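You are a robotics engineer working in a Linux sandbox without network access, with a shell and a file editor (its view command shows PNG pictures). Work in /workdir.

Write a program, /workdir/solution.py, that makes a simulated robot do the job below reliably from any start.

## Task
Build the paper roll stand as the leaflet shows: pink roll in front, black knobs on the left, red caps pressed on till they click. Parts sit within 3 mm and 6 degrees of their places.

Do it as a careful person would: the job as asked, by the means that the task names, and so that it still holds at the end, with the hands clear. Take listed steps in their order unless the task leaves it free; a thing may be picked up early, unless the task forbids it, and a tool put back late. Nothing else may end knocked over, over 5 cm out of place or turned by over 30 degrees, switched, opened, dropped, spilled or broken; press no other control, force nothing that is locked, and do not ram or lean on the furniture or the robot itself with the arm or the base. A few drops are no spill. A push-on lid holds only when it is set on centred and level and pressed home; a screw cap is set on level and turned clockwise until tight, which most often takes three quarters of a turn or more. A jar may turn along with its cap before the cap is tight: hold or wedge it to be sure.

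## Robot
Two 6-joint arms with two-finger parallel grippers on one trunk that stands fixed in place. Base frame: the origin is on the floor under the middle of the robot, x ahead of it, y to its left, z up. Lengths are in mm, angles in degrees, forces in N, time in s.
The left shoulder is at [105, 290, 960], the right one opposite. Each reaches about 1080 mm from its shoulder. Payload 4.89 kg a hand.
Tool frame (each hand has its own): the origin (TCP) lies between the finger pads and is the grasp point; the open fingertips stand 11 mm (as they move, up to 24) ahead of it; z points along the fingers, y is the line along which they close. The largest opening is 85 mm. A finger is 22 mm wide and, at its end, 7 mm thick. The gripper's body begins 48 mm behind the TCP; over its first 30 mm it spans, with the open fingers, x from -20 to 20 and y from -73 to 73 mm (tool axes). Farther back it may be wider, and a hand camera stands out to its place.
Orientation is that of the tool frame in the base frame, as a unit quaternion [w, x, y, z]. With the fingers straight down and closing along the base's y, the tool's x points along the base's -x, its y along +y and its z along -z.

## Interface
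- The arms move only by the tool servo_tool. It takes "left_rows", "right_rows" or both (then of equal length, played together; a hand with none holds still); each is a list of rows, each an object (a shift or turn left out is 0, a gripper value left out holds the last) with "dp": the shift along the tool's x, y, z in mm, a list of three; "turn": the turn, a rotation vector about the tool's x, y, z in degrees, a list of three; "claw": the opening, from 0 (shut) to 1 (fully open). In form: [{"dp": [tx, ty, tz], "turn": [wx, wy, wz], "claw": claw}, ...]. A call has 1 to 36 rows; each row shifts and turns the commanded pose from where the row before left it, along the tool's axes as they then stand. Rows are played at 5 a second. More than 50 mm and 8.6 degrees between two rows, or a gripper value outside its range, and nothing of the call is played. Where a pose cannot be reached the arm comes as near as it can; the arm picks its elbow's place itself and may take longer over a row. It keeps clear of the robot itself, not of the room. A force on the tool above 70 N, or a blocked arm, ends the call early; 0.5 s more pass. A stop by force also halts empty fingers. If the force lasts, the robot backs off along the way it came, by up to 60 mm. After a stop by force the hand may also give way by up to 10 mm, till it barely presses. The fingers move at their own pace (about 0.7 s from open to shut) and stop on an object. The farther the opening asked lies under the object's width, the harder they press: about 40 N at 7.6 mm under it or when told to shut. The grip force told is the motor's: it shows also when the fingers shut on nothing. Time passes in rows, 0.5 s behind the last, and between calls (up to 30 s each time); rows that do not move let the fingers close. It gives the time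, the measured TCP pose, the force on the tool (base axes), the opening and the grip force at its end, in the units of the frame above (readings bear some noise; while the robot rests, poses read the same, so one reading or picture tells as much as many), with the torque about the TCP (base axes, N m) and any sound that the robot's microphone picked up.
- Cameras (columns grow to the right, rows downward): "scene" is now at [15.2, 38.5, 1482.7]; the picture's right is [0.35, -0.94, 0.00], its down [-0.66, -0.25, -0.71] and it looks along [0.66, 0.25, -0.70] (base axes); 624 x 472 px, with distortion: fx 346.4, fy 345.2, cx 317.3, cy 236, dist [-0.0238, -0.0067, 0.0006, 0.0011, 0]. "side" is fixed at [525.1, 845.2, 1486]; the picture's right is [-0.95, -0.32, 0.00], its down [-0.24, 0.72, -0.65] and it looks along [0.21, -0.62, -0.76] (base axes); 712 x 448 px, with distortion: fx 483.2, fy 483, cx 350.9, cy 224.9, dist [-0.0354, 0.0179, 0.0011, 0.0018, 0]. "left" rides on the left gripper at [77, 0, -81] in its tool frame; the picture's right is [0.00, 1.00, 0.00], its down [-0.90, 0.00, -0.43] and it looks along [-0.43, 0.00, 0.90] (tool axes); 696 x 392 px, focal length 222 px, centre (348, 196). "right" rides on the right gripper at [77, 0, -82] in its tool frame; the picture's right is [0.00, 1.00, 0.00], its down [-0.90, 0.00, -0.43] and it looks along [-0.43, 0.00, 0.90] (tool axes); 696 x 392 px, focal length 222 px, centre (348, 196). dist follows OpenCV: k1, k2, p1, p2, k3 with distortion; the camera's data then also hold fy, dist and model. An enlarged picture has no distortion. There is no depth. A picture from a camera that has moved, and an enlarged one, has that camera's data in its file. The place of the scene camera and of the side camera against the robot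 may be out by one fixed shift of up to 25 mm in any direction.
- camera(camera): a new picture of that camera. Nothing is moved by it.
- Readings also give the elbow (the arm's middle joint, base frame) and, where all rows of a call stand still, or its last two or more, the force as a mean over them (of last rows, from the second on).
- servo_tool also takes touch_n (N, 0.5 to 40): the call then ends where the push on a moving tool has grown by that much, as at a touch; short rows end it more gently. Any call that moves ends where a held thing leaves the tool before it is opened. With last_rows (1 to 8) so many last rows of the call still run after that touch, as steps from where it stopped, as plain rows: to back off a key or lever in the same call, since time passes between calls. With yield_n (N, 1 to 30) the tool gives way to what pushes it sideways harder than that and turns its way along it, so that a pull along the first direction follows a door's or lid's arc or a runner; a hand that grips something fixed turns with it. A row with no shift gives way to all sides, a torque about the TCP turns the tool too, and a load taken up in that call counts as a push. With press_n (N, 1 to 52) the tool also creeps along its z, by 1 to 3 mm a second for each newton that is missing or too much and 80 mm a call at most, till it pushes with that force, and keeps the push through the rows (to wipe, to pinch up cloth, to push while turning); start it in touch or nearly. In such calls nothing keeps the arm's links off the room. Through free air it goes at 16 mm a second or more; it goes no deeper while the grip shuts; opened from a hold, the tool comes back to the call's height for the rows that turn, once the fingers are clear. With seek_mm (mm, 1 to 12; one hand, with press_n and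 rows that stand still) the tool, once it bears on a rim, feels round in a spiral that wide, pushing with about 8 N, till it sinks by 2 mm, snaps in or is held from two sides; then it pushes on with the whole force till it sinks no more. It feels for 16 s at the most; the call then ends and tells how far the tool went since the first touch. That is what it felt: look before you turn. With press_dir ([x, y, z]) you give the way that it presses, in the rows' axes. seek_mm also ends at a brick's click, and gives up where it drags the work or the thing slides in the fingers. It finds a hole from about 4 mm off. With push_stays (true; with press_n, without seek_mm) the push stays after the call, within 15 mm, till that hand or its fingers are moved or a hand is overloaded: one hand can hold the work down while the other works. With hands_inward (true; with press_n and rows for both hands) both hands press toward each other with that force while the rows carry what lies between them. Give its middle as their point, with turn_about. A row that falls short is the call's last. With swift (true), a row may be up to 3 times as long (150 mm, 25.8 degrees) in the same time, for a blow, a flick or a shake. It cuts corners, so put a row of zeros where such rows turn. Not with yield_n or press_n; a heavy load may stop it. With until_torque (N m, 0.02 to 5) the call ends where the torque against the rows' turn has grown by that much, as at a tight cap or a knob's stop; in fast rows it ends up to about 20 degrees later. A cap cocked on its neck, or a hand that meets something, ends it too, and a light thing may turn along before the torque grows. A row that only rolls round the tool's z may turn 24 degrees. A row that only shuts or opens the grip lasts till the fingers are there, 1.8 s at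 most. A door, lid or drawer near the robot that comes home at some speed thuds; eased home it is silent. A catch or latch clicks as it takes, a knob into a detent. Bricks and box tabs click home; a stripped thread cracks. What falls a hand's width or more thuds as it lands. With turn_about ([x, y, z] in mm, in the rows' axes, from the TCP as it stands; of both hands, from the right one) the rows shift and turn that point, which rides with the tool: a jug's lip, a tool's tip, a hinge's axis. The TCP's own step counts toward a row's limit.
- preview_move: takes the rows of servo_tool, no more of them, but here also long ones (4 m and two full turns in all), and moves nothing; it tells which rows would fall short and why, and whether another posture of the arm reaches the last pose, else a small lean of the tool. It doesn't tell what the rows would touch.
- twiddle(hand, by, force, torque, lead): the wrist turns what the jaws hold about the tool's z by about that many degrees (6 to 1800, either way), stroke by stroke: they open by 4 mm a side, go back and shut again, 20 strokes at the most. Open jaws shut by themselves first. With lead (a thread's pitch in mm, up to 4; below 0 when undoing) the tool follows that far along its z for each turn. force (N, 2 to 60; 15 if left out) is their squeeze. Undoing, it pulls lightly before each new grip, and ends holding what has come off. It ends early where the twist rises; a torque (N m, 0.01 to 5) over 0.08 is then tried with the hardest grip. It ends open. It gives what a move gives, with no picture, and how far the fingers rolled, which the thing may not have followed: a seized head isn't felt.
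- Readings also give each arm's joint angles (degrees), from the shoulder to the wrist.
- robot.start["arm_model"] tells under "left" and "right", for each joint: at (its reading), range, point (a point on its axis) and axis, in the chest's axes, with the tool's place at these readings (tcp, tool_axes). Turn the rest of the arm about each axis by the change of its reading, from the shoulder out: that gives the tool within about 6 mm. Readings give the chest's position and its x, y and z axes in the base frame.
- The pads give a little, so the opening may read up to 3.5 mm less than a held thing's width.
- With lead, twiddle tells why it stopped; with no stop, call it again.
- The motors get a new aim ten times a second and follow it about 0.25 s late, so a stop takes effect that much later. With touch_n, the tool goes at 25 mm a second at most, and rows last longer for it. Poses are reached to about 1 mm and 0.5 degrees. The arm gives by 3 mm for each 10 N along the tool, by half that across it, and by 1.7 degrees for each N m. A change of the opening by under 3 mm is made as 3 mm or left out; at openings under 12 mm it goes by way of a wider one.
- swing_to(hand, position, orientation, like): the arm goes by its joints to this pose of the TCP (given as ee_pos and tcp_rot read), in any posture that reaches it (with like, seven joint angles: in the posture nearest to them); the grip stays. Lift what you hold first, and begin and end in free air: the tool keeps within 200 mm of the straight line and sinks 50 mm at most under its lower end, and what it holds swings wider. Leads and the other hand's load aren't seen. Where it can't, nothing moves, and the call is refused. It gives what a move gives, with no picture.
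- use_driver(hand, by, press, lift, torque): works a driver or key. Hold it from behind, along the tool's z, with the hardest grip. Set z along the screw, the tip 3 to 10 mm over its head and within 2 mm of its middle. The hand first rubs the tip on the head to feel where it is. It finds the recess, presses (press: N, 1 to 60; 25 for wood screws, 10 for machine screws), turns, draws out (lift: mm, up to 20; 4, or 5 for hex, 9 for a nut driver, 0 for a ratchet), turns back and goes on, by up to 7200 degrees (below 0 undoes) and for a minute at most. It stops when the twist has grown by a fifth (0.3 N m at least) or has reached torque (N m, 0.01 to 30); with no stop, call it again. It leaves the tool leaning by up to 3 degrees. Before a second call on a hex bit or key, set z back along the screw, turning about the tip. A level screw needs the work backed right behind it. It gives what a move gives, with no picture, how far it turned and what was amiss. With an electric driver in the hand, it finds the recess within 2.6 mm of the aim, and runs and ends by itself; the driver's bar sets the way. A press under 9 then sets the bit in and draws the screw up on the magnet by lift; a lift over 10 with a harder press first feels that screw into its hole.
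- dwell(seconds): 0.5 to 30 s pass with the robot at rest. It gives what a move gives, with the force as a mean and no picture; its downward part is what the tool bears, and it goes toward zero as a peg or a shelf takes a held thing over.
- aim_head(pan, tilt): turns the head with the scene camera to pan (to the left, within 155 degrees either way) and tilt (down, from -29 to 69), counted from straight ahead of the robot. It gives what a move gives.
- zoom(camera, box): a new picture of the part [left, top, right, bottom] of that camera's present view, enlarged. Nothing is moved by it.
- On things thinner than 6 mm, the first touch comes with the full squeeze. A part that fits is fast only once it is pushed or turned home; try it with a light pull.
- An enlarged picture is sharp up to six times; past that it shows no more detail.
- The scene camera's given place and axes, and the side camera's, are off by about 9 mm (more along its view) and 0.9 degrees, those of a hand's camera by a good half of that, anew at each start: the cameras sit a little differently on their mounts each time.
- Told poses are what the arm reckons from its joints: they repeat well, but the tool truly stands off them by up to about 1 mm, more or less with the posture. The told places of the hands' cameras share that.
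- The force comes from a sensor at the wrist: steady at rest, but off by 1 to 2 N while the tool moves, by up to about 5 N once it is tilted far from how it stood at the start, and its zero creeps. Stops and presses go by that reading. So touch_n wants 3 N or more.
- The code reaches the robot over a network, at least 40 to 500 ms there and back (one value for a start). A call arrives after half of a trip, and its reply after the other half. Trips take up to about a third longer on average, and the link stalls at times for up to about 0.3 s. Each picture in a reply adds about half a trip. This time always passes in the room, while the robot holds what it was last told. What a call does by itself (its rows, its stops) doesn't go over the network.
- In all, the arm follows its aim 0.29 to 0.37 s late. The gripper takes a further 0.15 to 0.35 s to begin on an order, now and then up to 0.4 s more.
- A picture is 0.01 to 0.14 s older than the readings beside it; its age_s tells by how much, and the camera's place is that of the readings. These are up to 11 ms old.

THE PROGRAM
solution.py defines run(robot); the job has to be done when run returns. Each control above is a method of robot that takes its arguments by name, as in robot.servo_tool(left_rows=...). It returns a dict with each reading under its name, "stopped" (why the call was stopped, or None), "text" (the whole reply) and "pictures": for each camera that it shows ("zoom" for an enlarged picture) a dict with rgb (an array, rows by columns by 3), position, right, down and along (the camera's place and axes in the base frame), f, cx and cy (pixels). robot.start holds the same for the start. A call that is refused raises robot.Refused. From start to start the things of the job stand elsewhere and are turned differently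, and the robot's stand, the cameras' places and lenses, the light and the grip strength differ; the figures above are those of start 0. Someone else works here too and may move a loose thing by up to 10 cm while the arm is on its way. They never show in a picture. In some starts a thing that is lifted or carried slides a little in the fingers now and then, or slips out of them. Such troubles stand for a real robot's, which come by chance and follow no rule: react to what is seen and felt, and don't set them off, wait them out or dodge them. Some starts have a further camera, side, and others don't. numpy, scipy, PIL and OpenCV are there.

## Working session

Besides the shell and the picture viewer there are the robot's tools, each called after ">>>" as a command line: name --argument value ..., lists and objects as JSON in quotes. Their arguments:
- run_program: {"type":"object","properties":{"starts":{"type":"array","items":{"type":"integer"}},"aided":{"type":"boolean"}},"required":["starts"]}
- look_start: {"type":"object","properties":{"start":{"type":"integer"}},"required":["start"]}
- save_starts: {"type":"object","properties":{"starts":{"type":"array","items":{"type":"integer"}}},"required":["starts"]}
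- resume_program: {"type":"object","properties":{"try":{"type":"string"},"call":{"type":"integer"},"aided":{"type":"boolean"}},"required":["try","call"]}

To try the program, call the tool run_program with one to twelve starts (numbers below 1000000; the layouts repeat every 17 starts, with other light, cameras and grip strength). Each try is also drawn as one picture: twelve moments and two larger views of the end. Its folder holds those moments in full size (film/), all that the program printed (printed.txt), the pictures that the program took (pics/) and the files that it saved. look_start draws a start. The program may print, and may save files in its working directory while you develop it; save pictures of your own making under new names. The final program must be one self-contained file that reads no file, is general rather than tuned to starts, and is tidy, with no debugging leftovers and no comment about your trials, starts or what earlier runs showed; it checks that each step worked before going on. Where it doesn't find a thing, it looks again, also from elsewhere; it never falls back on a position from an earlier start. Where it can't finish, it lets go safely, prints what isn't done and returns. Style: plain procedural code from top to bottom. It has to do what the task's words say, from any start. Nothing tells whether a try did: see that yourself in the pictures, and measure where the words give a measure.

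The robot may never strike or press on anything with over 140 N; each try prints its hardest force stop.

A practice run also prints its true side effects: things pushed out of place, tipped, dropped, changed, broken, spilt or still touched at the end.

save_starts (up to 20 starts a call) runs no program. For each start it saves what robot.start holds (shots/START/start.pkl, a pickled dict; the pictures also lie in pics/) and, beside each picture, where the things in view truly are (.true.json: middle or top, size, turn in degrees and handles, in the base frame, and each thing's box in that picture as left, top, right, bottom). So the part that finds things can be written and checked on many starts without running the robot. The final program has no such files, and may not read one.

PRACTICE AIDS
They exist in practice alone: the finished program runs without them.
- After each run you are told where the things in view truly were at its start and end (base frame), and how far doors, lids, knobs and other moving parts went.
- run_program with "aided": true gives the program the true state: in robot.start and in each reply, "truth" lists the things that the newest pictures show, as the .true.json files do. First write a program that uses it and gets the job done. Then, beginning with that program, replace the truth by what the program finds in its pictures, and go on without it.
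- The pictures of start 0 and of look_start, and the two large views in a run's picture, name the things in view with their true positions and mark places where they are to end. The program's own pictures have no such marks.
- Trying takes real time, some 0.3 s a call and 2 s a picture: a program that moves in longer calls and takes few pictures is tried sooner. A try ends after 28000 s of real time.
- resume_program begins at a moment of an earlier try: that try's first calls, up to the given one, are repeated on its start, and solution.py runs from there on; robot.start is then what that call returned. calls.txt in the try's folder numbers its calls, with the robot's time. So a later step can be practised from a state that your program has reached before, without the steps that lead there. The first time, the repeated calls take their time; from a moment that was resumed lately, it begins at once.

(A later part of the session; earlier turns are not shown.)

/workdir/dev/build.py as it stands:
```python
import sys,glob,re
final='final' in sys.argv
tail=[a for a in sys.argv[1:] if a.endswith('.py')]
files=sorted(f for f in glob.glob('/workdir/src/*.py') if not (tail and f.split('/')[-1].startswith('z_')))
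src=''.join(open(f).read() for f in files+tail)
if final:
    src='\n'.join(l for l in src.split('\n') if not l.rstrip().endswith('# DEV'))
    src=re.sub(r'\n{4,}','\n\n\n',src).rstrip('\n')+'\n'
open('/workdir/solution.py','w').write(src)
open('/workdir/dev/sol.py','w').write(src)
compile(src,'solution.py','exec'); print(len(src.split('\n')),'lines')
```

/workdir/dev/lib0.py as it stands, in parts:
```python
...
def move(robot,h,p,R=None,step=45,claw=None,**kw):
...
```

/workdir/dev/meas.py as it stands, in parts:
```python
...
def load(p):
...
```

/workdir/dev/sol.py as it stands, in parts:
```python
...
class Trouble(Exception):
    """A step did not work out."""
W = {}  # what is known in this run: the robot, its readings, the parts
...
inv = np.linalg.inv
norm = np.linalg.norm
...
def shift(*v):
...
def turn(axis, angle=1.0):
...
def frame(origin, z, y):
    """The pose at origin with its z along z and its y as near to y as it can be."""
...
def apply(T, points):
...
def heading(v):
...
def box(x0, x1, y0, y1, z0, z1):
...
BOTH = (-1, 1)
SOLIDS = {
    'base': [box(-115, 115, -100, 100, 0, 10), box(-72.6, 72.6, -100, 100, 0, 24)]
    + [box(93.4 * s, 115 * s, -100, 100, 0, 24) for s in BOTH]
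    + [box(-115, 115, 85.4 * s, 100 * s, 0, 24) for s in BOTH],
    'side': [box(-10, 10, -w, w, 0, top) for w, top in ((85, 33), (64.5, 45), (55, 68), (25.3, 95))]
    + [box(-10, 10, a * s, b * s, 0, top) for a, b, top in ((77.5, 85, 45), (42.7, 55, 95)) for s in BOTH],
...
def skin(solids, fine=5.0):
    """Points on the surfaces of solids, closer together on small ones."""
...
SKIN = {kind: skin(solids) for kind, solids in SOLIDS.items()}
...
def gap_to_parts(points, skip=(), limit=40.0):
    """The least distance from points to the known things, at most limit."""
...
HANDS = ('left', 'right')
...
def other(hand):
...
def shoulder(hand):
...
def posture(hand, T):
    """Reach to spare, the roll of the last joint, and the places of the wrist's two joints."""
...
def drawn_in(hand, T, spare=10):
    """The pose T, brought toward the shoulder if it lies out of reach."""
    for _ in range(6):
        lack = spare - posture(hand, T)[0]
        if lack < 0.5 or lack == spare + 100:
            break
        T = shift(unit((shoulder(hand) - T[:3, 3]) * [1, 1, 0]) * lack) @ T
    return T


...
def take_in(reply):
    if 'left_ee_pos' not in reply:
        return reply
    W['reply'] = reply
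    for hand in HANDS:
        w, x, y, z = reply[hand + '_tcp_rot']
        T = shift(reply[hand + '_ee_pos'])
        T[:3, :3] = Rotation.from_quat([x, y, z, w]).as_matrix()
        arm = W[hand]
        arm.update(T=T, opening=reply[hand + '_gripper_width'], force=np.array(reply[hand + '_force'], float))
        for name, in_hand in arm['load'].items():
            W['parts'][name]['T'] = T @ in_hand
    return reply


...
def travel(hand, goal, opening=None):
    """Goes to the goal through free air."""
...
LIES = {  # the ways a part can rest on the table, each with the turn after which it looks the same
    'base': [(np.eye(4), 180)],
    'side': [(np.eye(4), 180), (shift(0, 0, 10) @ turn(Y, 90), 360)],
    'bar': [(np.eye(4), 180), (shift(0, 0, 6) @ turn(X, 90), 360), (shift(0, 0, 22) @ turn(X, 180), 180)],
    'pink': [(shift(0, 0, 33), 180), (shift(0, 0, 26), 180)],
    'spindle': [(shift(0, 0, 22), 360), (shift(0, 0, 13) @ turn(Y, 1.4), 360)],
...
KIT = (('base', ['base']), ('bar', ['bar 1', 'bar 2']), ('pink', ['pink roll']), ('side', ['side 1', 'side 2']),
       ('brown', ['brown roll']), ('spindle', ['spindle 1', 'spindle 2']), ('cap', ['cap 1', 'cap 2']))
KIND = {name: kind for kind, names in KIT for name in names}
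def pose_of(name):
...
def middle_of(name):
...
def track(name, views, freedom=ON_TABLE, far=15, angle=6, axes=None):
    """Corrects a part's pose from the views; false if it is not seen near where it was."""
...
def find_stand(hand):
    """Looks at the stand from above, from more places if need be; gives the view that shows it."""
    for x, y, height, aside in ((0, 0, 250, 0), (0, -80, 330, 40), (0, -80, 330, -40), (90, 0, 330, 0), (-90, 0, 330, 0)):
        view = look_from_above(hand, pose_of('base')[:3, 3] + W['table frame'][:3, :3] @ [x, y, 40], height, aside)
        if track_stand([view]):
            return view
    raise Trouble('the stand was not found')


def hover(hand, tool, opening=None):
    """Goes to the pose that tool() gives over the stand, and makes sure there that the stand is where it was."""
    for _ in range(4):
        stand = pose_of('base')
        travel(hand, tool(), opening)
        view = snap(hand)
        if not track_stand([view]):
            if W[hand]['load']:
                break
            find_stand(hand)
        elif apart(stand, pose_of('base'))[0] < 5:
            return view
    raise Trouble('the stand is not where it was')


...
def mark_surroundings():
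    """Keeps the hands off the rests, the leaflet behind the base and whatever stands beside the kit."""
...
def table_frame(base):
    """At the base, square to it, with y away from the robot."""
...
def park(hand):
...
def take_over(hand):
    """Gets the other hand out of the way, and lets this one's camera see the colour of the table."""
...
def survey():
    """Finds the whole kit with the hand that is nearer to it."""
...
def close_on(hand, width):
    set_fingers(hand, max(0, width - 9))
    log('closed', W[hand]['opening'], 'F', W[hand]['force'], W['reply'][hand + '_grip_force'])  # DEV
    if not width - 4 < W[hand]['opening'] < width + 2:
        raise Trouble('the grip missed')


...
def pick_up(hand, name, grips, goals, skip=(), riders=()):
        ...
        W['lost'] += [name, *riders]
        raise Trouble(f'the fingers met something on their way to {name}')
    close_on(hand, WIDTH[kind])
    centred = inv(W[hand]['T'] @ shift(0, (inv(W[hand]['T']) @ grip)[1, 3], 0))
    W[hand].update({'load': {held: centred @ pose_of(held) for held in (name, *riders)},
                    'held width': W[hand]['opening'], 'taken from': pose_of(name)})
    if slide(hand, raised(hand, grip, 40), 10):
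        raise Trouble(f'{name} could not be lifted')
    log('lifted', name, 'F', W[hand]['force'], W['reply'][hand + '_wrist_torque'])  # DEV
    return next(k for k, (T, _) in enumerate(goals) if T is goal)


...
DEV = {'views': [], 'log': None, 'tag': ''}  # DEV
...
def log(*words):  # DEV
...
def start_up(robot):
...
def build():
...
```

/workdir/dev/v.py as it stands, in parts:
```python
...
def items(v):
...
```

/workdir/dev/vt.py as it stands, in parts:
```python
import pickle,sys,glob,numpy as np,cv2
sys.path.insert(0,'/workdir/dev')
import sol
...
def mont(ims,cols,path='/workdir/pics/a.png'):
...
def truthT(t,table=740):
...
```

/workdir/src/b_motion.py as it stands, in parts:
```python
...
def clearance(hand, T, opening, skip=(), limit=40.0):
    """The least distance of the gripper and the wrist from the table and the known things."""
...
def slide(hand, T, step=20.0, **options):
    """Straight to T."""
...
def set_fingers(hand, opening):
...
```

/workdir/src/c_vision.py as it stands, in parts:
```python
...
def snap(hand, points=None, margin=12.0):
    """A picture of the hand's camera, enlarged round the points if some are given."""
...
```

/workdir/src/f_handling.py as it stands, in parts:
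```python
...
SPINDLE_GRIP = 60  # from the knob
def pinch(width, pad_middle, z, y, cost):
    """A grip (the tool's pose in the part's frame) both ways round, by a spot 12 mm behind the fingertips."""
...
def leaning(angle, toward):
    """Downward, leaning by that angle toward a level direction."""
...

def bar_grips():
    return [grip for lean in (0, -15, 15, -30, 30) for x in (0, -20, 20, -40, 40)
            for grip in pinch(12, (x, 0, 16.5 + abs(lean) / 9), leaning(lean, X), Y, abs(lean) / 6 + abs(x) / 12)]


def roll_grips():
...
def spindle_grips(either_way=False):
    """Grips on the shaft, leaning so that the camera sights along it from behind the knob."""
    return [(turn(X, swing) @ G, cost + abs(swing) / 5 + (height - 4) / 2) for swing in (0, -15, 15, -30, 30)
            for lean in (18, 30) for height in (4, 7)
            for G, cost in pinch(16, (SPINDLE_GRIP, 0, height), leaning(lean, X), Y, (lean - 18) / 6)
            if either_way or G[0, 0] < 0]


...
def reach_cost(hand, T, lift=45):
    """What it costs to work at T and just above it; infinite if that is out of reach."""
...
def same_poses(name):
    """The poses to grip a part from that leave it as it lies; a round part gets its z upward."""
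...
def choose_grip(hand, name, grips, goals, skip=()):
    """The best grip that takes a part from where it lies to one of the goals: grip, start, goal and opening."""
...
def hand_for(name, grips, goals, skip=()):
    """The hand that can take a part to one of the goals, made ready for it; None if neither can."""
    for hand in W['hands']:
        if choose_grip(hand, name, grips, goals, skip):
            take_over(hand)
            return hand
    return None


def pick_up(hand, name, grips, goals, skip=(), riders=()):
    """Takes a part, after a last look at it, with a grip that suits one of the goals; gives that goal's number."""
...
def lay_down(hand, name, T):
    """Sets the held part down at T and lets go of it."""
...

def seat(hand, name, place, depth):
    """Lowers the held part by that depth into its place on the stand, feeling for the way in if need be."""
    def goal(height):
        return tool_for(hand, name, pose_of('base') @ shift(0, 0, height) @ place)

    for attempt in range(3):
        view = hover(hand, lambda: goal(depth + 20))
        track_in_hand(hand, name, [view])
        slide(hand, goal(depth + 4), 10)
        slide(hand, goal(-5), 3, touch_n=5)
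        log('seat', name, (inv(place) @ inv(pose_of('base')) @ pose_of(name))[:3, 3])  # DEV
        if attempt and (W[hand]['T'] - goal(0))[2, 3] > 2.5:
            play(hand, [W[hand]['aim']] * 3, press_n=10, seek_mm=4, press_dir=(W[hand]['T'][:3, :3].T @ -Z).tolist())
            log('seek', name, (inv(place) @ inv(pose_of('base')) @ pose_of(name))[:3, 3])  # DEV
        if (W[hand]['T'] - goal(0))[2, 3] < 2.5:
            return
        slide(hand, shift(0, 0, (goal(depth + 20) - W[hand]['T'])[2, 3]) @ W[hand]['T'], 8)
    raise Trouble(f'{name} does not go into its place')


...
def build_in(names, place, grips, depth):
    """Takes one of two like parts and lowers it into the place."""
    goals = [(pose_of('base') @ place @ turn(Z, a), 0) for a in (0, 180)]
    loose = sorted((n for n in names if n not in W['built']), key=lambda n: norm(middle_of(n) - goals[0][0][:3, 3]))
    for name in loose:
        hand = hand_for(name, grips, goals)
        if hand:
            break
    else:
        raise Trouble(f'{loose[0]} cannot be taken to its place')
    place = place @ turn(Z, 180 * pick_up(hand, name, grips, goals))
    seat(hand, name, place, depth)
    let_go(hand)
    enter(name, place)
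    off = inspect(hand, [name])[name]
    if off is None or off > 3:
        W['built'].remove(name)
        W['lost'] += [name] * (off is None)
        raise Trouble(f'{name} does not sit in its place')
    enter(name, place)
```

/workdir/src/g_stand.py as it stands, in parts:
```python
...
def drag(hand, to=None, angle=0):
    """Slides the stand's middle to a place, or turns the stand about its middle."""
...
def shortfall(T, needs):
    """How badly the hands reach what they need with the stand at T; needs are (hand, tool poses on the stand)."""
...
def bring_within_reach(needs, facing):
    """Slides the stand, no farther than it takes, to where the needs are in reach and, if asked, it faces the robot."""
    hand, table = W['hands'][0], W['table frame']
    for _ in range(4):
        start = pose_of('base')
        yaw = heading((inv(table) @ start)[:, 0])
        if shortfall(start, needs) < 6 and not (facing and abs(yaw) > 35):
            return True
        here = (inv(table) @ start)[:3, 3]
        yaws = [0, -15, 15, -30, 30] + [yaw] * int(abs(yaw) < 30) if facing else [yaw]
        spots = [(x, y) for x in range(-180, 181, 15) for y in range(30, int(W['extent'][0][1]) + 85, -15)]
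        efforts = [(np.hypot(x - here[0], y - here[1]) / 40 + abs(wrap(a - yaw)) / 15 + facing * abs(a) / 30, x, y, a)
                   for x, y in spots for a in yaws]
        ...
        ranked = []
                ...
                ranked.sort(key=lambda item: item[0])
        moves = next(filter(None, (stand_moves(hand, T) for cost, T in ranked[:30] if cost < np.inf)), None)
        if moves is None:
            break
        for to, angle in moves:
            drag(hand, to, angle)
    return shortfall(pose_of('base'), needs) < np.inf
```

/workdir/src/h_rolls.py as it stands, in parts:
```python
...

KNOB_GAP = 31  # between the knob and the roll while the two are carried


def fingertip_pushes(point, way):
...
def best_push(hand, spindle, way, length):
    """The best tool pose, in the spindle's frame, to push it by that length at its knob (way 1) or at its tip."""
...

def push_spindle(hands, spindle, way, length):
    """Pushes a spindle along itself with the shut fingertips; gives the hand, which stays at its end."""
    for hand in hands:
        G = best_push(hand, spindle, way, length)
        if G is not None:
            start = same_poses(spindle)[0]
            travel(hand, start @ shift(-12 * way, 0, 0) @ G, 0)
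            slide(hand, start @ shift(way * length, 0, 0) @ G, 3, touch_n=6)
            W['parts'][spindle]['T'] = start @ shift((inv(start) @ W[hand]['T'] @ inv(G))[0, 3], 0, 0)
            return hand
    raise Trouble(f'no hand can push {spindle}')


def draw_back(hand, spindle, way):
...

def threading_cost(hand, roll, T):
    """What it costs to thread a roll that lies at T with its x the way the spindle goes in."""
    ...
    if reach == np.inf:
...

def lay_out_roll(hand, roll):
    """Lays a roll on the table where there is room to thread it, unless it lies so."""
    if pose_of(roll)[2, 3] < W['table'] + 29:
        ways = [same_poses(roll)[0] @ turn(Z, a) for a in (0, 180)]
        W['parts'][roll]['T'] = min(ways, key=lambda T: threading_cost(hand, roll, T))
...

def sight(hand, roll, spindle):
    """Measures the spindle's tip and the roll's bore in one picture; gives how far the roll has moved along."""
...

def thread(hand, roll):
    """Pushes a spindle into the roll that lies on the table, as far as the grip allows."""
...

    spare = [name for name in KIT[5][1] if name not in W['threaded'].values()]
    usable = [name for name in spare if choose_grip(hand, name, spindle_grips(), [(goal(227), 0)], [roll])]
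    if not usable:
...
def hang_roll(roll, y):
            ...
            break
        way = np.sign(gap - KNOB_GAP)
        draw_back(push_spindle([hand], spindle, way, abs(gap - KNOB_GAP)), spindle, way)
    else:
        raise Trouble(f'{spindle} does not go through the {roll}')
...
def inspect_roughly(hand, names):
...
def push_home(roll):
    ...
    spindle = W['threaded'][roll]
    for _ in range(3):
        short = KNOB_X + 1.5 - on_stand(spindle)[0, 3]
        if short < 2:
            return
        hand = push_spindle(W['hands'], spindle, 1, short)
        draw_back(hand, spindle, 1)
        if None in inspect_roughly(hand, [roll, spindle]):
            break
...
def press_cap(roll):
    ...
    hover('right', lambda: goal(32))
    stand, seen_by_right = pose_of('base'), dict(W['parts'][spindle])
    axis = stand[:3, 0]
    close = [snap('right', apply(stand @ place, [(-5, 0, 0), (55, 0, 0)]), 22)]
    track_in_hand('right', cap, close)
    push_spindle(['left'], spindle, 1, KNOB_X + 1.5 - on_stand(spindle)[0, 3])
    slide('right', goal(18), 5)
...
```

```bash
cd /workdir && cat > dev/dry.py <<'E'
import sys,json,glob,pickle,time,io,os,traceback
sys.path.insert(0,'/workdir/dev')
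import numpy as np, sol
from sol import *
from vt import truthT
def things(k):
    out=[]
    for f in sorted(glob.glob(f'/workdir/shots/{k}/pics/*.true.json')):
        for t in json.load(open(f))['things']:
            if not any(t['name']==o['name'] and norm(np.subtract(t['centre'],o['centre']))<5 for o in out): out.append(t)
    return out
class Fake:
    class Refused(Exception): pass
    def __init__(s,start):
        s.start=start; s.T={}; s.w={h:85. for h in HANDS}; s.t=0
        for h in HANDS:
            w,x,y,z=start[h+'_tcp_rot']; T=shift(start[h+'_ee_pos']); T[:3,:3]=Rotation.from_quat([x,y,z,w]).as_matrix(); s.T[h]=T
    def servo_tool(s,**a):
        for h in HANDS:
            for r in a.get(h+'_rows',[]):
                assert norm(r.get('dp',[0,0,0]))<=50 and norm(r.get('turn',[0,0,0]))<=8.6, r
                s.T[h]=s.T[h]@shift(r.get('dp',[0,0,0]))@turn(r.get('turn',[0,0,0])); s.t+=.2
                assert posture(h,s.T[h])[0]>-3, ('out of reach',h,posture(h,s.T[h])[0])
                if 'claw' in r:
                    w=85*r['claw']; s.w[h]=w+9 if (w<s.w[h] and round(w+9,1) in (20,12,52,16,26,21.5)) else w
        s.t+=.7
        d={'stopped':None,'text':'heard: snap' if len([k for k in a if 'rows' in k])==2 else '','t':s.t}
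        for h in HANDS:
            x,y,z,w=Rotation.from_matrix(s.T[h][:3,:3]).as_quat()
            d.update({h+'_ee_pos':s.T[h][:3,3].tolist(),h+'_tcp_rot':[w,x,y,z],h+'_gripper_width':s.w[h],h+'_force':[0,0,0],h+'_grip_force':0,h+'_wrist_torque':[0,0,0]})
        return d
def fake_survey(k,move=np.eye(4)):
    P=W['parts']; th=things(k)
    for t in th:
        kind,T=truthT(t)
        if kind is None or kind in('rest','cradle'): continue
        name=next(n for n in dict(KIT)[kind] if n not in P); P[name]={'kind':kind,'T':move@T}
    tf=table_frame(pose_of('base'))
    for n in KIT[5][1]:
        if n in P and pose_of(n)[:3,0]@tf[:3,0]<0: P[n]['T']=pose_of(n)@shift(182,0,0)@turn(Z,180)
    if 'spindle 2' not in P and 'spindle 1' in P: P['spindle 2']={'kind':'spindle','T':pose_of('spindle 1')@shift(0,48,0)}
    assert all(n in P for n in KIND),[n for n in KIND if n not in P]
    hand=min(HANDS,key=lambda h:norm(pose_of('base')[:3,3]-shoulder(h)))
    W['table frame']=tf; W['hull']=ConvexHull(np.vstack([apply(pose_of(n),SKIN[KIND[n]])[:,:2] for n in KIND])).equations
    mark_surroundings(); W['hands']=hand,other(hand); park(other(hand))
    travel(hand, drawn_in(hand, frame(apply(tf,(0,-100,230)), -Z, -tf[:3, 0]), 20), 85)
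def dry(k,move=np.eye(4),tag=None):
    W.clear(); tag=tag or k
    DEV.update(log=open(f'/workdir/dry/{tag}.txt','w'),n=0,strict=True)
    sol.survey=lambda: fake_survey(k,move); sol.survey.__name__='survey'
    sol.snap=lambda *a,**k: {}
    sol.track=lambda *a,**k: True
    sol.track_stand=sol.track_in_hand=sol.colour_agrees=lambda *a,**k: True
    sol.table_white=lambda v: 1
    sol.save_state=lambda t: log('STATE',t)
    sol.dev_call=lambda *a: None
    t0=time.process_time(); r=Fake(pickle.load(open(f'/workdir/shots/{k}/start.pkl','rb')))
    start_up(r); msg='ok'
    so=sys.stdout; sys.stdout=io.StringIO()
    try: sol.build()
    except Trouble as e: msg='TROUBLE '+str(e)+' @'+'>'.join(f.name for f in traceback.extract_tb(e.__traceback__)[3:])
    except Exception as e: msg='CRASH '+repr(e)+' @'+'>'.join(f'{f.name}:{f.lineno}' for f in traceback.extract_tb(e.__traceback__)[3:])
    sys.stdout=so
    txt=open(f'/workdir/dry/{tag}.txt').read()
    return f"{tag} {W.get('hands',['?'])[0]} built {len(W['built'])} drags {txt.count('] drag')} t {r.t:.0f} cpu {time.process_time()-t0:.0f} {msg}"
if __name__=='__main__':
    os.makedirs('/workdir/dry',exist_ok=True)
    from multiprocessing import Pool
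    ks=[int(a) for a in sys.argv[1:]] or range(17)
    with Pool(2) as p:
        for l in p.imap(dry,ks): print(l,flush=True)
E
export OMP_NUM_THREADS=1 OPENBLAS_NUM_THREADS=1; timeout 570 python dev/dry.py
```

```text
0 left built 10 drags 0 t 428 cpu 20 ok
1 left built 10 drags 0 t 416 cpu 17 ok
2 left built 10 drags 6 t 538 cpu 30 ok
3 left built 10 drags 0 t 416 cpu 18 ok
4 left built 10 drags 1 t 424 cpu 17 ok
5 left built 10 drags 0 t 405 cpu 16 ok
6 left built 10 drags 0 t 406 cpu 16 ok
7 left built 10 drags 1 t 433 cpu 18 ok
8 left built 10 drags 0 t 411 cpu 16 ok
9 right built 4 drags 1 t 158 cpu 15 TROUBLE no spindle can be taken to the roll @hang_roll>thread
10 left built 10 drags 1 t 443 cpu 19 ok
11 right built 3 drags 0 t 95 cpu 2 TROUBLE bar 2 cannot be taken to its place @build_in
12 left built 10 drags 2 t 475 cpu 26 ok
13 left built 10 drags 0 t 406 cpu 17 ok
14 left built 10 drags 1 t 426 cpu 19 ok
15 left built 10 drags 0 t 408 cpu 17 ok
16 right built 10 drags 1 t 477 cpu 28 ok
```

```bash
cd /workdir && cat > dev/plot.py <<'E'
import sys; sys.path.insert(0,'/workdir/dev')
import dry, sol
from sol import *
def plot(label=''):
    im=np.full((560,700,3),255,np.uint8); s=0.42
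    c=W['table frame'][:2,3]*0.7
    def px(p): return np.c_[350-(p[:,1]-c[1])*s,300-(p[:,0]-c[0])*s].round().astype(np.int32)
    col={'base':(90,60,30),'side':(220,170,90),'bar':(30,60,200),'pink':(240,60,130),'brown':(170,110,40),'spindle':(90,90,90),'cap':(230,0,0)}
    for n,p in W['parts'].items():
        for sd in SOLIDS[p['kind']]:
            q=cv2.convexHull(px(apply(p['T'],skin([sd],20))))
            if p['kind'] in col: cv2.fillConvexPoly(im,q,col[p['kind']])
            else: cv2.polylines(im,[q],True,(170,170,170))
    cv2.polylines(im,[px(apply(pose_of('base'),[(-30,-103,0),(30,-103,0)]))],False,(0,200,0),3)
    for h in HANDS:
        u=tuple(px(shoulder(h)[None])[0].tolist()); cv2.circle(im,u,8,(0,0,0),-1); cv2.circle(im,u,int(920*s),(0,150,0)); cv2.circle(im,u,int(360*s),(150,0,0))
    cv2.putText(im,str(label),(5,18),0,.5,(0,0,0)); return im
if __name__=='__main__':
    from vt import mont
    ims=[]
    for k in sys.argv[1:]:
        r=dry.dry(int(k)); print(r); ims.append(plot(r[:70]))
    mont(ims,2)
E
export OMP_NUM_THREADS=1 OPENBLAS_NUM_THREADS=1; python dev/plot.py 9 11 2 16; tail -5 dry/9.txt | cut -c1-200; tail -4 dry/11.txt | cut -c1-200; grep '] drag' dry/2.txt | cut -c1-150
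```

```text
9 right built 4 drags 1 t 158 cpu 15 TROUBLE no spindle can be taken to the roll @hang_roll>thread
11 right built 3 drags 0 t 95 cpu 2 TROUBLE bar 2 cannot be taken to its place @build_in
2 left built 10 drags 6 t 538 cpu 29 ok
16 right built 10 drags 1 t 477 cpu 28 ok
[141|0] closed 52.0 F [0. 0. 0.] 0
[143|0] lifted pink roll F [0. 0. 0.] [0, 0, 0]
[158|0] grip spindle 1 4 none
[158|0] grip spindle 2 2 none
[158|0] TROUBLE no spindle can be taken to the roll
[95|0] misfits {'bar 1': np.float64(0.0)}
[95|0] grip bar 2 76 none
[95|0] grip bar 2 0 none
[95|0] TROUBLE bar 2 cannot be taken to its place
[7|0] drag [911. 188.] 0.0 -> [881. 203. 740.] 0 grip [-104.2     0.     36.58] [ 0.  0. -1.]
[23|0] drag [881. 203.] 0.0 -> [881. 218. 740.] 0 grip [-104.2     0.     36.58] [ 0.  0. -1.]
[37|0] drag [881. 218.] 0.0 -> [881. 203. 740.] 0 grip [-104.2     0.     36.58] [ 0.  0. -1.]
[51|0] drag [881. 203.] 0.0 -> [881. 218. 740.] 0 grip [-104.2     0.     36.58] [ 0.  0. -1.]
[182|0] drag [881. 218.] 0.0 -> [851. 173. 740.] 0 grip [-0.   71.   58.34] [ 0.  0. -1.]
[197|0] drag [851. 173.] 0.0 -> [851. 173. 740.] -90.0 grip [ 0.   71.   50.69] [ 0.  0. -1.]
```

View /workdir/pics/a.png

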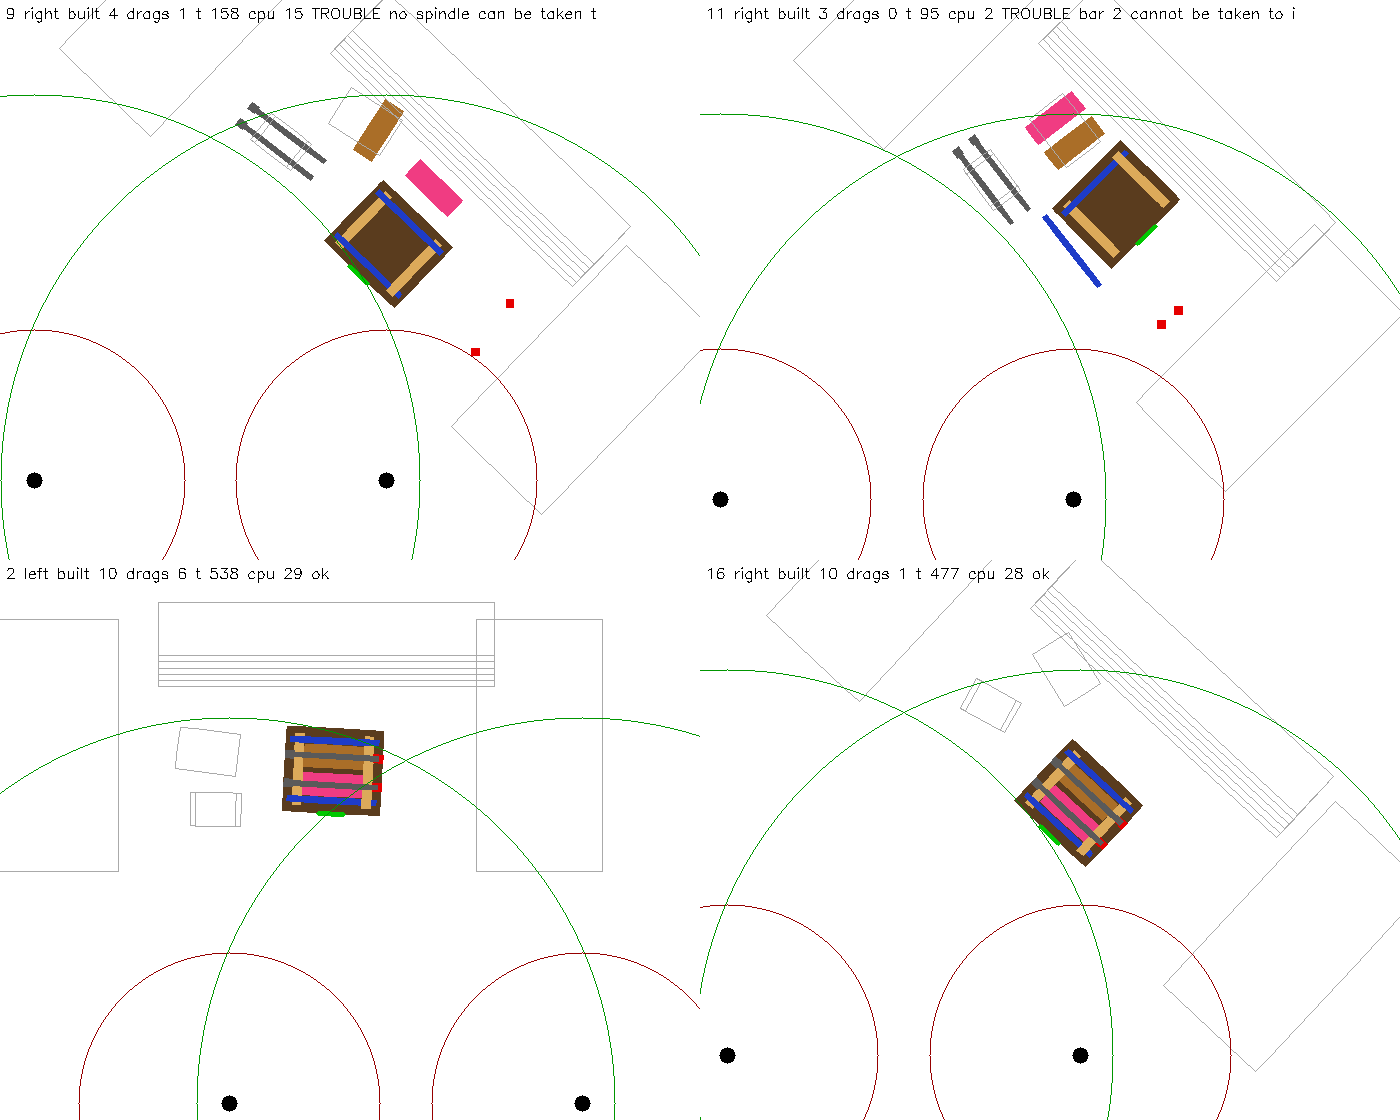

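```bash
cd /workdir && cat > dev/ed.py <<'E'
def sub(path, old, new, count=1):
    path='/workdir/src/'+path; s=open(path).read(); assert old in s, (path, old); open(path,'w').write(s.replace(old,new,count))
def cut(path, start, end=None, new=''):
    path='/workdir/src/'+path; s=open(path).read(); i=s.index(start); j=s.index(end,i) if end else len(s); open(path,'w').write(s[:i]+new+s[j:])
E
python - <<'E'
import sys; sys.path.insert(0,'dev')
from ed import *
sub('g_stand.py',"""    for _ in range(4):
        start = pose_of('base')
        yaw = heading((inv(table) @ start)[:, 0])
        if shortfall(start, needs) < 6 and not (facing and abs(yaw) > 35):
            return True
""","""    for _ in range(3):
        start = pose_of('base')
        yaw = heading((inv(table) @ start)[:, 0])
        now = np.inf if facing and abs(yaw) > 35 else shortfall(start, needs)
        if now < 6:
            return
""")
sub('g_stand.py',"ranked[:30] if cost < np.inf)), None)","ranked[:30] if cost < now - 2)), None)")
sub('g_stand.py',"""            break
        for to, angle in moves:
            drag(hand, to, angle)
    return shortfall(pose_of('base'), needs) < np.inf
""","""            return
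        take_over(hand)
        for to, angle in moves:
            drag(hand, to, angle)
""")
sub('f_handling.py',"""def bar_grips():
    return [grip for lean in (0, -15, 15, -30, 30) for x in (0, -20, 20, -40, 40)
""","""def bar_grips():
    return [grip for lean in (0, -15, 15, -30, 30) for x in (0, -20, 20, -40, 40, -55, 55, -75, 75)
""")
sub('f_handling.py',"""    return [(turn(X, swing) @ G, cost + abs(swing) / 5 + (height - 4) / 2) for swing in (0, -15, 15, -30, 30)
            for lean in (18, 30) for height in (4, 7)
            for G, cost in pinch(16, (SPINDLE_GRIP, 0, height), leaning(lean, X), Y, (lean - 18) / 6)
""","""    return [(turn(X, swing) @ G, cost + abs(swing) / 5 + (height - 4) / 2) for swing in (0, -15, 15, -30, 30)
            for lean in (18, 10, 30) + (0, -15, -30) * either_way for height in (4, 7)
            for G, cost in pinch(16, (SPINDLE_GRIP, 0, height), leaning(lean, X), Y, abs(lean - 18) / 6)
""")
sub('f_handling.py',"""def seat(hand""","""def move_to_table(name, grips, spots):
    \"\"\"Takes a part to one of the spots on the table; gives that spot's number.\"\"\"
    hand = hand_for(name, grips, spots)
    if hand is None:
        raise Trouble(f'{name} cannot be taken to a free spot')
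    k = pick_up(hand, name, grips, spots)
    lay_down(hand, name, spots[k][0])
    set_fingers(hand, 85)
    if not track(name, [snap(hand)], far=25, angle=12):
        W['lost'].append(name)
        raise Trouble(f'{name} did not stay where it was laid')
    return k


def beyond_table(points):
    \"\"\"How far the points reach out of the part of the table that the kit lay on.\"\"\"
    return max(0, (points[:, :2] @ W['hull'][:, :2].T + W['hull'][:, 2]).max())


def free_spots(name, lie):
    \"\"\"The roomiest poses on the table for a part that rests in the given way, with their costs.\"\"\"
    points = apply(lie, SKIN[KIND[name]])
    centred = shift(-points.mean(0) * [1, 1, 0]) @ lie
    points, spots = apply(centred, SKIN[KIND[name]][::7]), []
    for yaw in range(0, 360, 45):
        options = []
        for x, y in itertools.product(range(-360, 361, 40), range(-220, 101, 40)):
            T = W['table frame'] @ shift(x, y, 0) @ turn(Z, yaw)
            if beyond_table(apply(T, points)) < 5:
                gap = gap_to_parts(apply(T, points), [name], 80)
                options += [(T @ centred, (80 - gap) / 8 + np.hypot(x, y) / 200)] * int(gap > 15)
        spots += sorted(options, key=lambda option: option[1])[:2]
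    return spots


def seat(hand""")
cut('f_handling.py',"    for name in loose:\n","    place = place @ turn","""    name = next((n for n in loose if any(choose_grip(hand, n, grips, goals) for hand in W['hands'])), None)
    if name is None:
        name = loose[0]
        move_to_table(name, grips, free_spots(name, np.eye(4)))
    hand = hand_for(name, grips, goals)
    if hand is None:
        raise Trouble(f'{name} cannot be taken to its place')
""")
cut('h_rolls.py',"def threading_cost(","def sight(",'''def threading_cost(hand, G, roll, T):
    """What it costs to thread a roll that lies at T, x the way the spindle goes in, with the grip G on the spindle."""
    reach = max(reach_cost(hand, T @ shift(x, 0, 0) @ G) for x in (-300, -130))
    if reach == np.inf or min(clearance(hand, T @ shift(x, 0, 0) @ G, 28, [roll], 8) for x in (-300, -225, -150)) < 6:
        return np.inf
    gap = gap_to_parts(apply(T, LANE), [roll], 30)
    return reach + beyond_table(apply(T, [(-210, 0, 0)])) / 12 + (30 - gap) / 8 if gap > 6 else np.inf


def threading_spots(hand, G, roll):
    """The best poses on the table to thread a roll at, with their costs."""
    table, spots, best = W['table frame'], [], []
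    for x, y, yaw in itertools.product(range(-400, 401, 25), range(-250, 101, 15), range(0, 360, 15)):
        T = table @ shift(x, y, 26) @ turn(Z, yaw)
        if beyond_table(apply(T, [(-65, -30, 0), (-65, 30, 0), (65, -30, 0), (65, 30, 0)])) < 10:
            spots.append((np.hypot(x, y) / 200 + beyond_table(apply(T, [(-210, 0, 0)])) / 12, T))
    for least, T in sorted(spots, key=lambda spot: spot[0]):
        if len(best) > 5 and least > best[5][1]:
            break
        if gap_to_parts(apply(T, [(x, 0, -8) for x in range(-310, 101, 30)]), [roll], 20) == 20:
            take = min(reach_cost(W['hands'][0], T @ frame((0, 0, 12), -Z, s * Y)) for s in BOTH)
            best.append((T, norm((T - table)[:2, 3]) / 200 + take + threading_cost(hand, G, roll, T)))
            best.sort(key=lambda spot: spot[1])
    return [spot for spot in best[:6] if spot[1] < np.inf]


def lay_out(roll):
    """Gets a roll and a spindle to lie so that one hand can thread them; gives that hand and the spindle."""
    spare = [name for name in KIT[5][1] if name not in W['threaded'].values()]
    for attempt in range(2):
        takes = [(hand, name, choose_grip(hand, name, spindle_grips(), [(same_poses(name)[0], 0)]))
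                 for hand in W['hands'] for name in sorted(spare, key=lambda n: norm(middle_of(n) - shoulder(hand)))]
        for hand, spindle, G in [(hand, name, choice[0]) for hand, name, choice in takes if choice]:
            for T in [same_poses(roll)[0] @ turn(Z, a) for a in (0, 180)]:
                if T[2, 3] < W['table'] + 29 and threading_cost(hand, G, roll, T) < 14:
                    W['parts'][roll]['T'] = T
                    return hand, spindle
            spots = [(T @ turn(Z, a), cost) for T, cost in threading_spots(hand, G, roll) for a in (0, 180)]
            if spots:
                turned = move_to_table(roll, roll_grips(), spots) % 2
                W['parts'][roll]['T'] = pose_of(roll) @ turn(Z, 180 * turned)
                return hand, spindle
        if not attempt:
            spots = [(T, cost + min(20, reach_cost(W['hands'][0], T @ spindle_grips()[0][0])))
                     for T, cost in free_spots(spare[0], LIES['spindle'][1][0])]
            move_to_table(spare[0], spindle_grips(True), spots)
    raise Trouble(f'there is no room to thread the {roll}')


''')
sub('h_rolls.py',"""KNOB_GAP = 31  # between the knob and the roll while the two are carried
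""","""KNOB_GAP = 31  # between the knob and the roll while the two are carried
LANE = skin([box(-320, 110, -14, 14, -14, 14), box(-70, 70, -40, 40, -14, 34)], 8)  # the room that threading takes
""")
cut('h_rolls.py',"    spare = [name for name in KIT[5][1] if name not in W['threaded'].values()]\n    usable","    take_over(hand)")
sub('h_rolls.py',"def thread(hand, roll):","def thread(hand, spindle, roll):")
sub('h_rolls.py',"""        lay_out_roll(hand, roll)
        thread(hand, roll)
    spindle = W['threaded'][roll]
""","""        thread(*lay_out(roll), roll)
    spindle = W['threaded'][roll]
    take_over(hand)
""")
sub('h_rolls.py',"draw_back(push_spindle([hand], spindle,","draw_back(push_spindle(W['hands'], spindle,")
sub('h_rolls.py',"""def push_spindle(hands, spindle, way, length):
    \"\"\"Pushes a spindle along itself with the shut fingertips; gives the hand, which stays at its end.\"\"\"
    for hand in hands:
        G = best_push(hand, spindle, way, length)
        if G is not None:
            start = same_poses(spindle)[0]
            travel(hand, start @ shift(-12 * way, 0, 0) @ G, 0)
            slide(hand, start @ shift(way * length, 0, 0) @ G, 3, touch_n=6)
            W['parts'][spindle]['T'] = start @ shift((inv(start) @ W[hand]['T'] @ inv(G))[0, 3], 0, 0)
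            return hand
    raise Trouble(f'no hand can push {spindle}')
""","""def push_spindle(hand, spindle, way, length):
    \"\"\"Pushes a spindle along itself with the shut fingertips, which stay at its end.\"\"\"
    start, G = same_poses(spindle)[0], best_push(hand, spindle, way, length)
    if G is None:
        raise Trouble(f'the {hand} hand cannot get at {spindle}')
    travel(hand, start @ shift(-12 * way, 0, 0) @ G, 0)
    slide(hand, start @ shift(way * length, 0, 0) @ G, 3, touch_n=6)
    W['parts'][spindle]['T'] = start @ shift((inv(start) @ W[hand]['T'] @ inv(G))[0, 3], 0, 0)


def shift_spindle(spindle, by):
    \"\"\"Has whichever hand gets at it push a spindle along itself; gives that hand.\"\"\"
    way = np.sign(by)
    hand = min(W['hands'], key=lambda h: best_push(h, spindle, way, abs(by)) is None)
    take_over(hand)
    push_spindle(hand, spindle, way, abs(by))
    draw_back(hand, spindle, way)
    return hand
""")
sub('h_rolls.py',"""        way = np.sign(gap - KNOB_GAP)
        draw_back(push_spindle(W['hands'], spindle, way, abs(gap - KNOB_GAP)), spindle, way)
""","""        hand = shift_spindle(spindle, gap - KNOB_GAP)
""")
sub('h_rolls.py',"""        hand = push_spindle(W['hands'], spindle, 1, short)
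        draw_back(hand, spindle, 1)
        if None in inspect_roughly(hand, [roll, spindle]):""","""        if None in inspect_roughly(shift_spindle(spindle, short), [roll, spindle]):""")
sub('h_rolls.py',"push_spindle(['left'], spindle","push_spindle('left', spindle")
sub('h_rolls.py',"""    stand, seen_by_right = pose_of('base'), dict(W['parts'][spindle])
""","""    stand = pose_of('base')
""")
E
python dev/build.py; export OMP_NUM_THREADS=1 OPENBLAS_NUM_THREADS=1; timeout 570 python dev/dry.py 9 11 2 16 0 12
```

```text
1885 lines
9 right built 10 drags 1 t 456 cpu 24 ok
11 right built 6 drags 3 t 397 cpu 40 TROUBLE there is no room to thread the brown roll @hang_roll>lay_out
2 left built 10 drags 3 t 523 cpu 26 ok
16 right built 10 drags 1 t 465 cpu 24 ok
0 left built 10 drags 0 t 433 cpu 16 ok
12 left built 10 drags 2 t 491 cpu 23 ok
```

>>> run_program --starts '[17,18]'

```text
start 17: the program ran to its end; ended at 474 s after 207 calls; force stops 0; side effects: none; picture: runs/016_start17/film.png
truly, at the start (base frame, mm): roll stand base middle [820.0, 215.0, 752.0], turned -91.0 degrees; slotted side middle [798.0, 38.0, 787.0], turned -98.0 degrees; notched bar middle [661.0, 184.0, 751.0], turned -91.0 degrees; slotted side middle [732.0, -10.0, 787.0], turned -90.0 degrees; notched bar middle [692.0, 220.0, 751.0], turned -90.0 degrees; pink bag paper roll middle [880.0, 499.0, 775.0], turned -114.0 degrees; spindle middle [652.0, 503.0, 762.0], turned 9.0 degrees; brown bag paper roll middle [849.0, 431.0, 775.0], turned -114.0 degrees; spindle middle [699.0, 511.0, 762.0], turned -170.0 degrees; spindle cap middle [680.0, -65.0, 751.0], turned -75.0 degrees; spindle cap middle [860.0, -48.0, 751.0], turned 64.0 degrees; spindle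 rest middle [675.0, 507.0, 751.0], turned 10.0 degrees; blue sleeve middle [667.0, -245.0, 774.0], turned -90.0 degrees; pink sleeve middle [755.0, -245.0, 774.0], turned -90.0 degrees; plain tube middle [667.0, -330.0, 787.0], turned -90.0 degrees
truly, at the end (base frame, mm): roll stand base middle [779.0, 189.0, 752.0], turned 105.0 degrees; slotted side middle [758.0, 270.0, 797.0], turned 105.0 degrees; notched bar middle [710.0, 172.0, 786.0], turned 104.0 degrees; slotted side middle [800.0, 109.0, 797.0], turned 105.0 degrees; notched bar middle [847.0, 208.0, 786.0], turned 105.0 degrees; pink bag paper roll middle [819.0, 19.0, 766.0], turned -76.0 degrees; spindle middle [817.0, 19.0, 764.0], turned -76.0 degrees; brown bag paper roll middle [849.0, 431.0, 775.0], turned -114.0 degrees; spindle middle [699.0, 511.0, 762.0], turned -170.0 degrees; spindle cap middle [680.0, -65.0, 751.0], turned -75.0 degrees; spindle cap middle [860.0, -48.0, 751.0], turned 64.0 degrees; pink sleeve middle [755.0, -245.0, 774.0], turned -90.0 degrees; green sleeve middle [843.0, -245.0, 774.0], turned -90.0 degrees; blue sleeve middle [667.0, -245.0, 774.0], turned -90.0 degrees; paper roll stand leaflet middle [1077.0, 161.0, 873.0], turned -96.0 degrees; plain tube middle [755.0, -330.0, 787.0], turned -90.0 degrees
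hang_roll: the left hand cannot get at spindle 1
hang_roll: the left hand cannot get at spindle 1
hang_roll: the left hand cannot get at spindle 1
hang_roll: the left hand cannot get at spindle 1
hang_roll: the left hand cannot get at spindle 1
hang_roll: the left hand cannot get at spindle 1
not done: the left hand cannot get at spindle 1

start 18: the program ran to its end; ended at 400 s after 194 calls; force stops 0; side effects: none; picture: runs/016_start18/film.png
truly, at the start (base frame, mm): roll stand base middle [821.0, 226.0, 752.0], turned -91.0 degrees; slotted side middle [716.0, 40.0, 787.0], turned -98.0 degrees; notched bar middle [650.0, 198.0, 751.0], turned -87.0 degrees; slotted side middle [732.0, -10.0, 787.0], turned -90.0 degrees; notched bar middle [692.0, 220.0, 751.0], turned -90.0 degrees; pink bag paper roll middle [858.0, 483.0, 775.0], turned -105.0 degrees; spindle middle [660.0, 500.0, 762.0], turned 4.0 degrees; brown bag paper roll middle [839.0, 411.0, 775.0], turned -105.0 degrees; spindle middle [708.0, 504.0, 762.0], turned -175.0 degrees; spindle cap middle [734.0, -107.0, 751.0], turned 2.0 degrees; spindle cap middle [857.0, 56.0, 751.0], turned 162.0 degrees; blue sleeve middle [667.0, -245.0, 774.0], turned -90.0 degrees; pink sleeve middle [755.0, -245.0, 774.0], turned -90.0 degrees; plain tube middle [667.0, -330.0, 787.0], turned -90.0 degrees; spindle rest middle [684.0, 502.0, 751.0], turned 4.0 degrees; green sleeve middle [843.0, -245.0, 774.0], turned -90.0 degrees
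truly, at the end (base frame, mm): roll stand base middle [821.0, 226.0, 752.0], turned -91.0 degrees; slotted side middle [821.0, 308.0, 797.0], turned -90.0 degrees; notched bar middle [749.0, 226.0, 786.0], turned -91.0 degrees; slotted side middle [820.0, 143.0, 797.0], turned -90.0 degrees; notched bar middle [892.0, 225.0, 786.0], turned -91.0 degrees; pink bag paper roll middle [678.0, 28.0, 766.0], turned -165.0 degrees; spindle middle [677.0, 32.0, 764.0], turned -165.0 degrees; brown bag paper roll middle [839.0, 411.0, 775.0], turned -105.0 degrees; spindle middle [708.0, 504.0, 762.0], turned -175.0 degrees; spindle cap middle [734.0, -107.0, 751.0], turned 2.0 degrees; spindle cap middle [857.0, 56.0, 751.0], turned 162.0 degrees; blue sleeve middle [667.0, -245.0, 774.0], turned -90.0 degrees; pink sleeve middle [755.0, -245.0, 774.0], turned -90.0 degrees; green sleeve middle [843.0, -245.0, 774.0], turned -90.0 degrees; plain tube middle [667.0, -330.0, 787.0], turned -90.0 degrees; plain tube middle [755.0, -330.0, 787.0], turned -90.0 degrees
build_in: the stand is not where it was
hang_roll: the left hand cannot get at spindle 1
hang_roll: the left hand cannot get at spindle 1
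hang_roll: the left hand cannot get at spindle 1
hang_roll: the left hand cannot get at spindle 1
hang_roll: the left hand cannot get at spindle 1
hang_roll: the left hand cannot get at spindle 1
not done: the left hand cannot get at spindle 1
```

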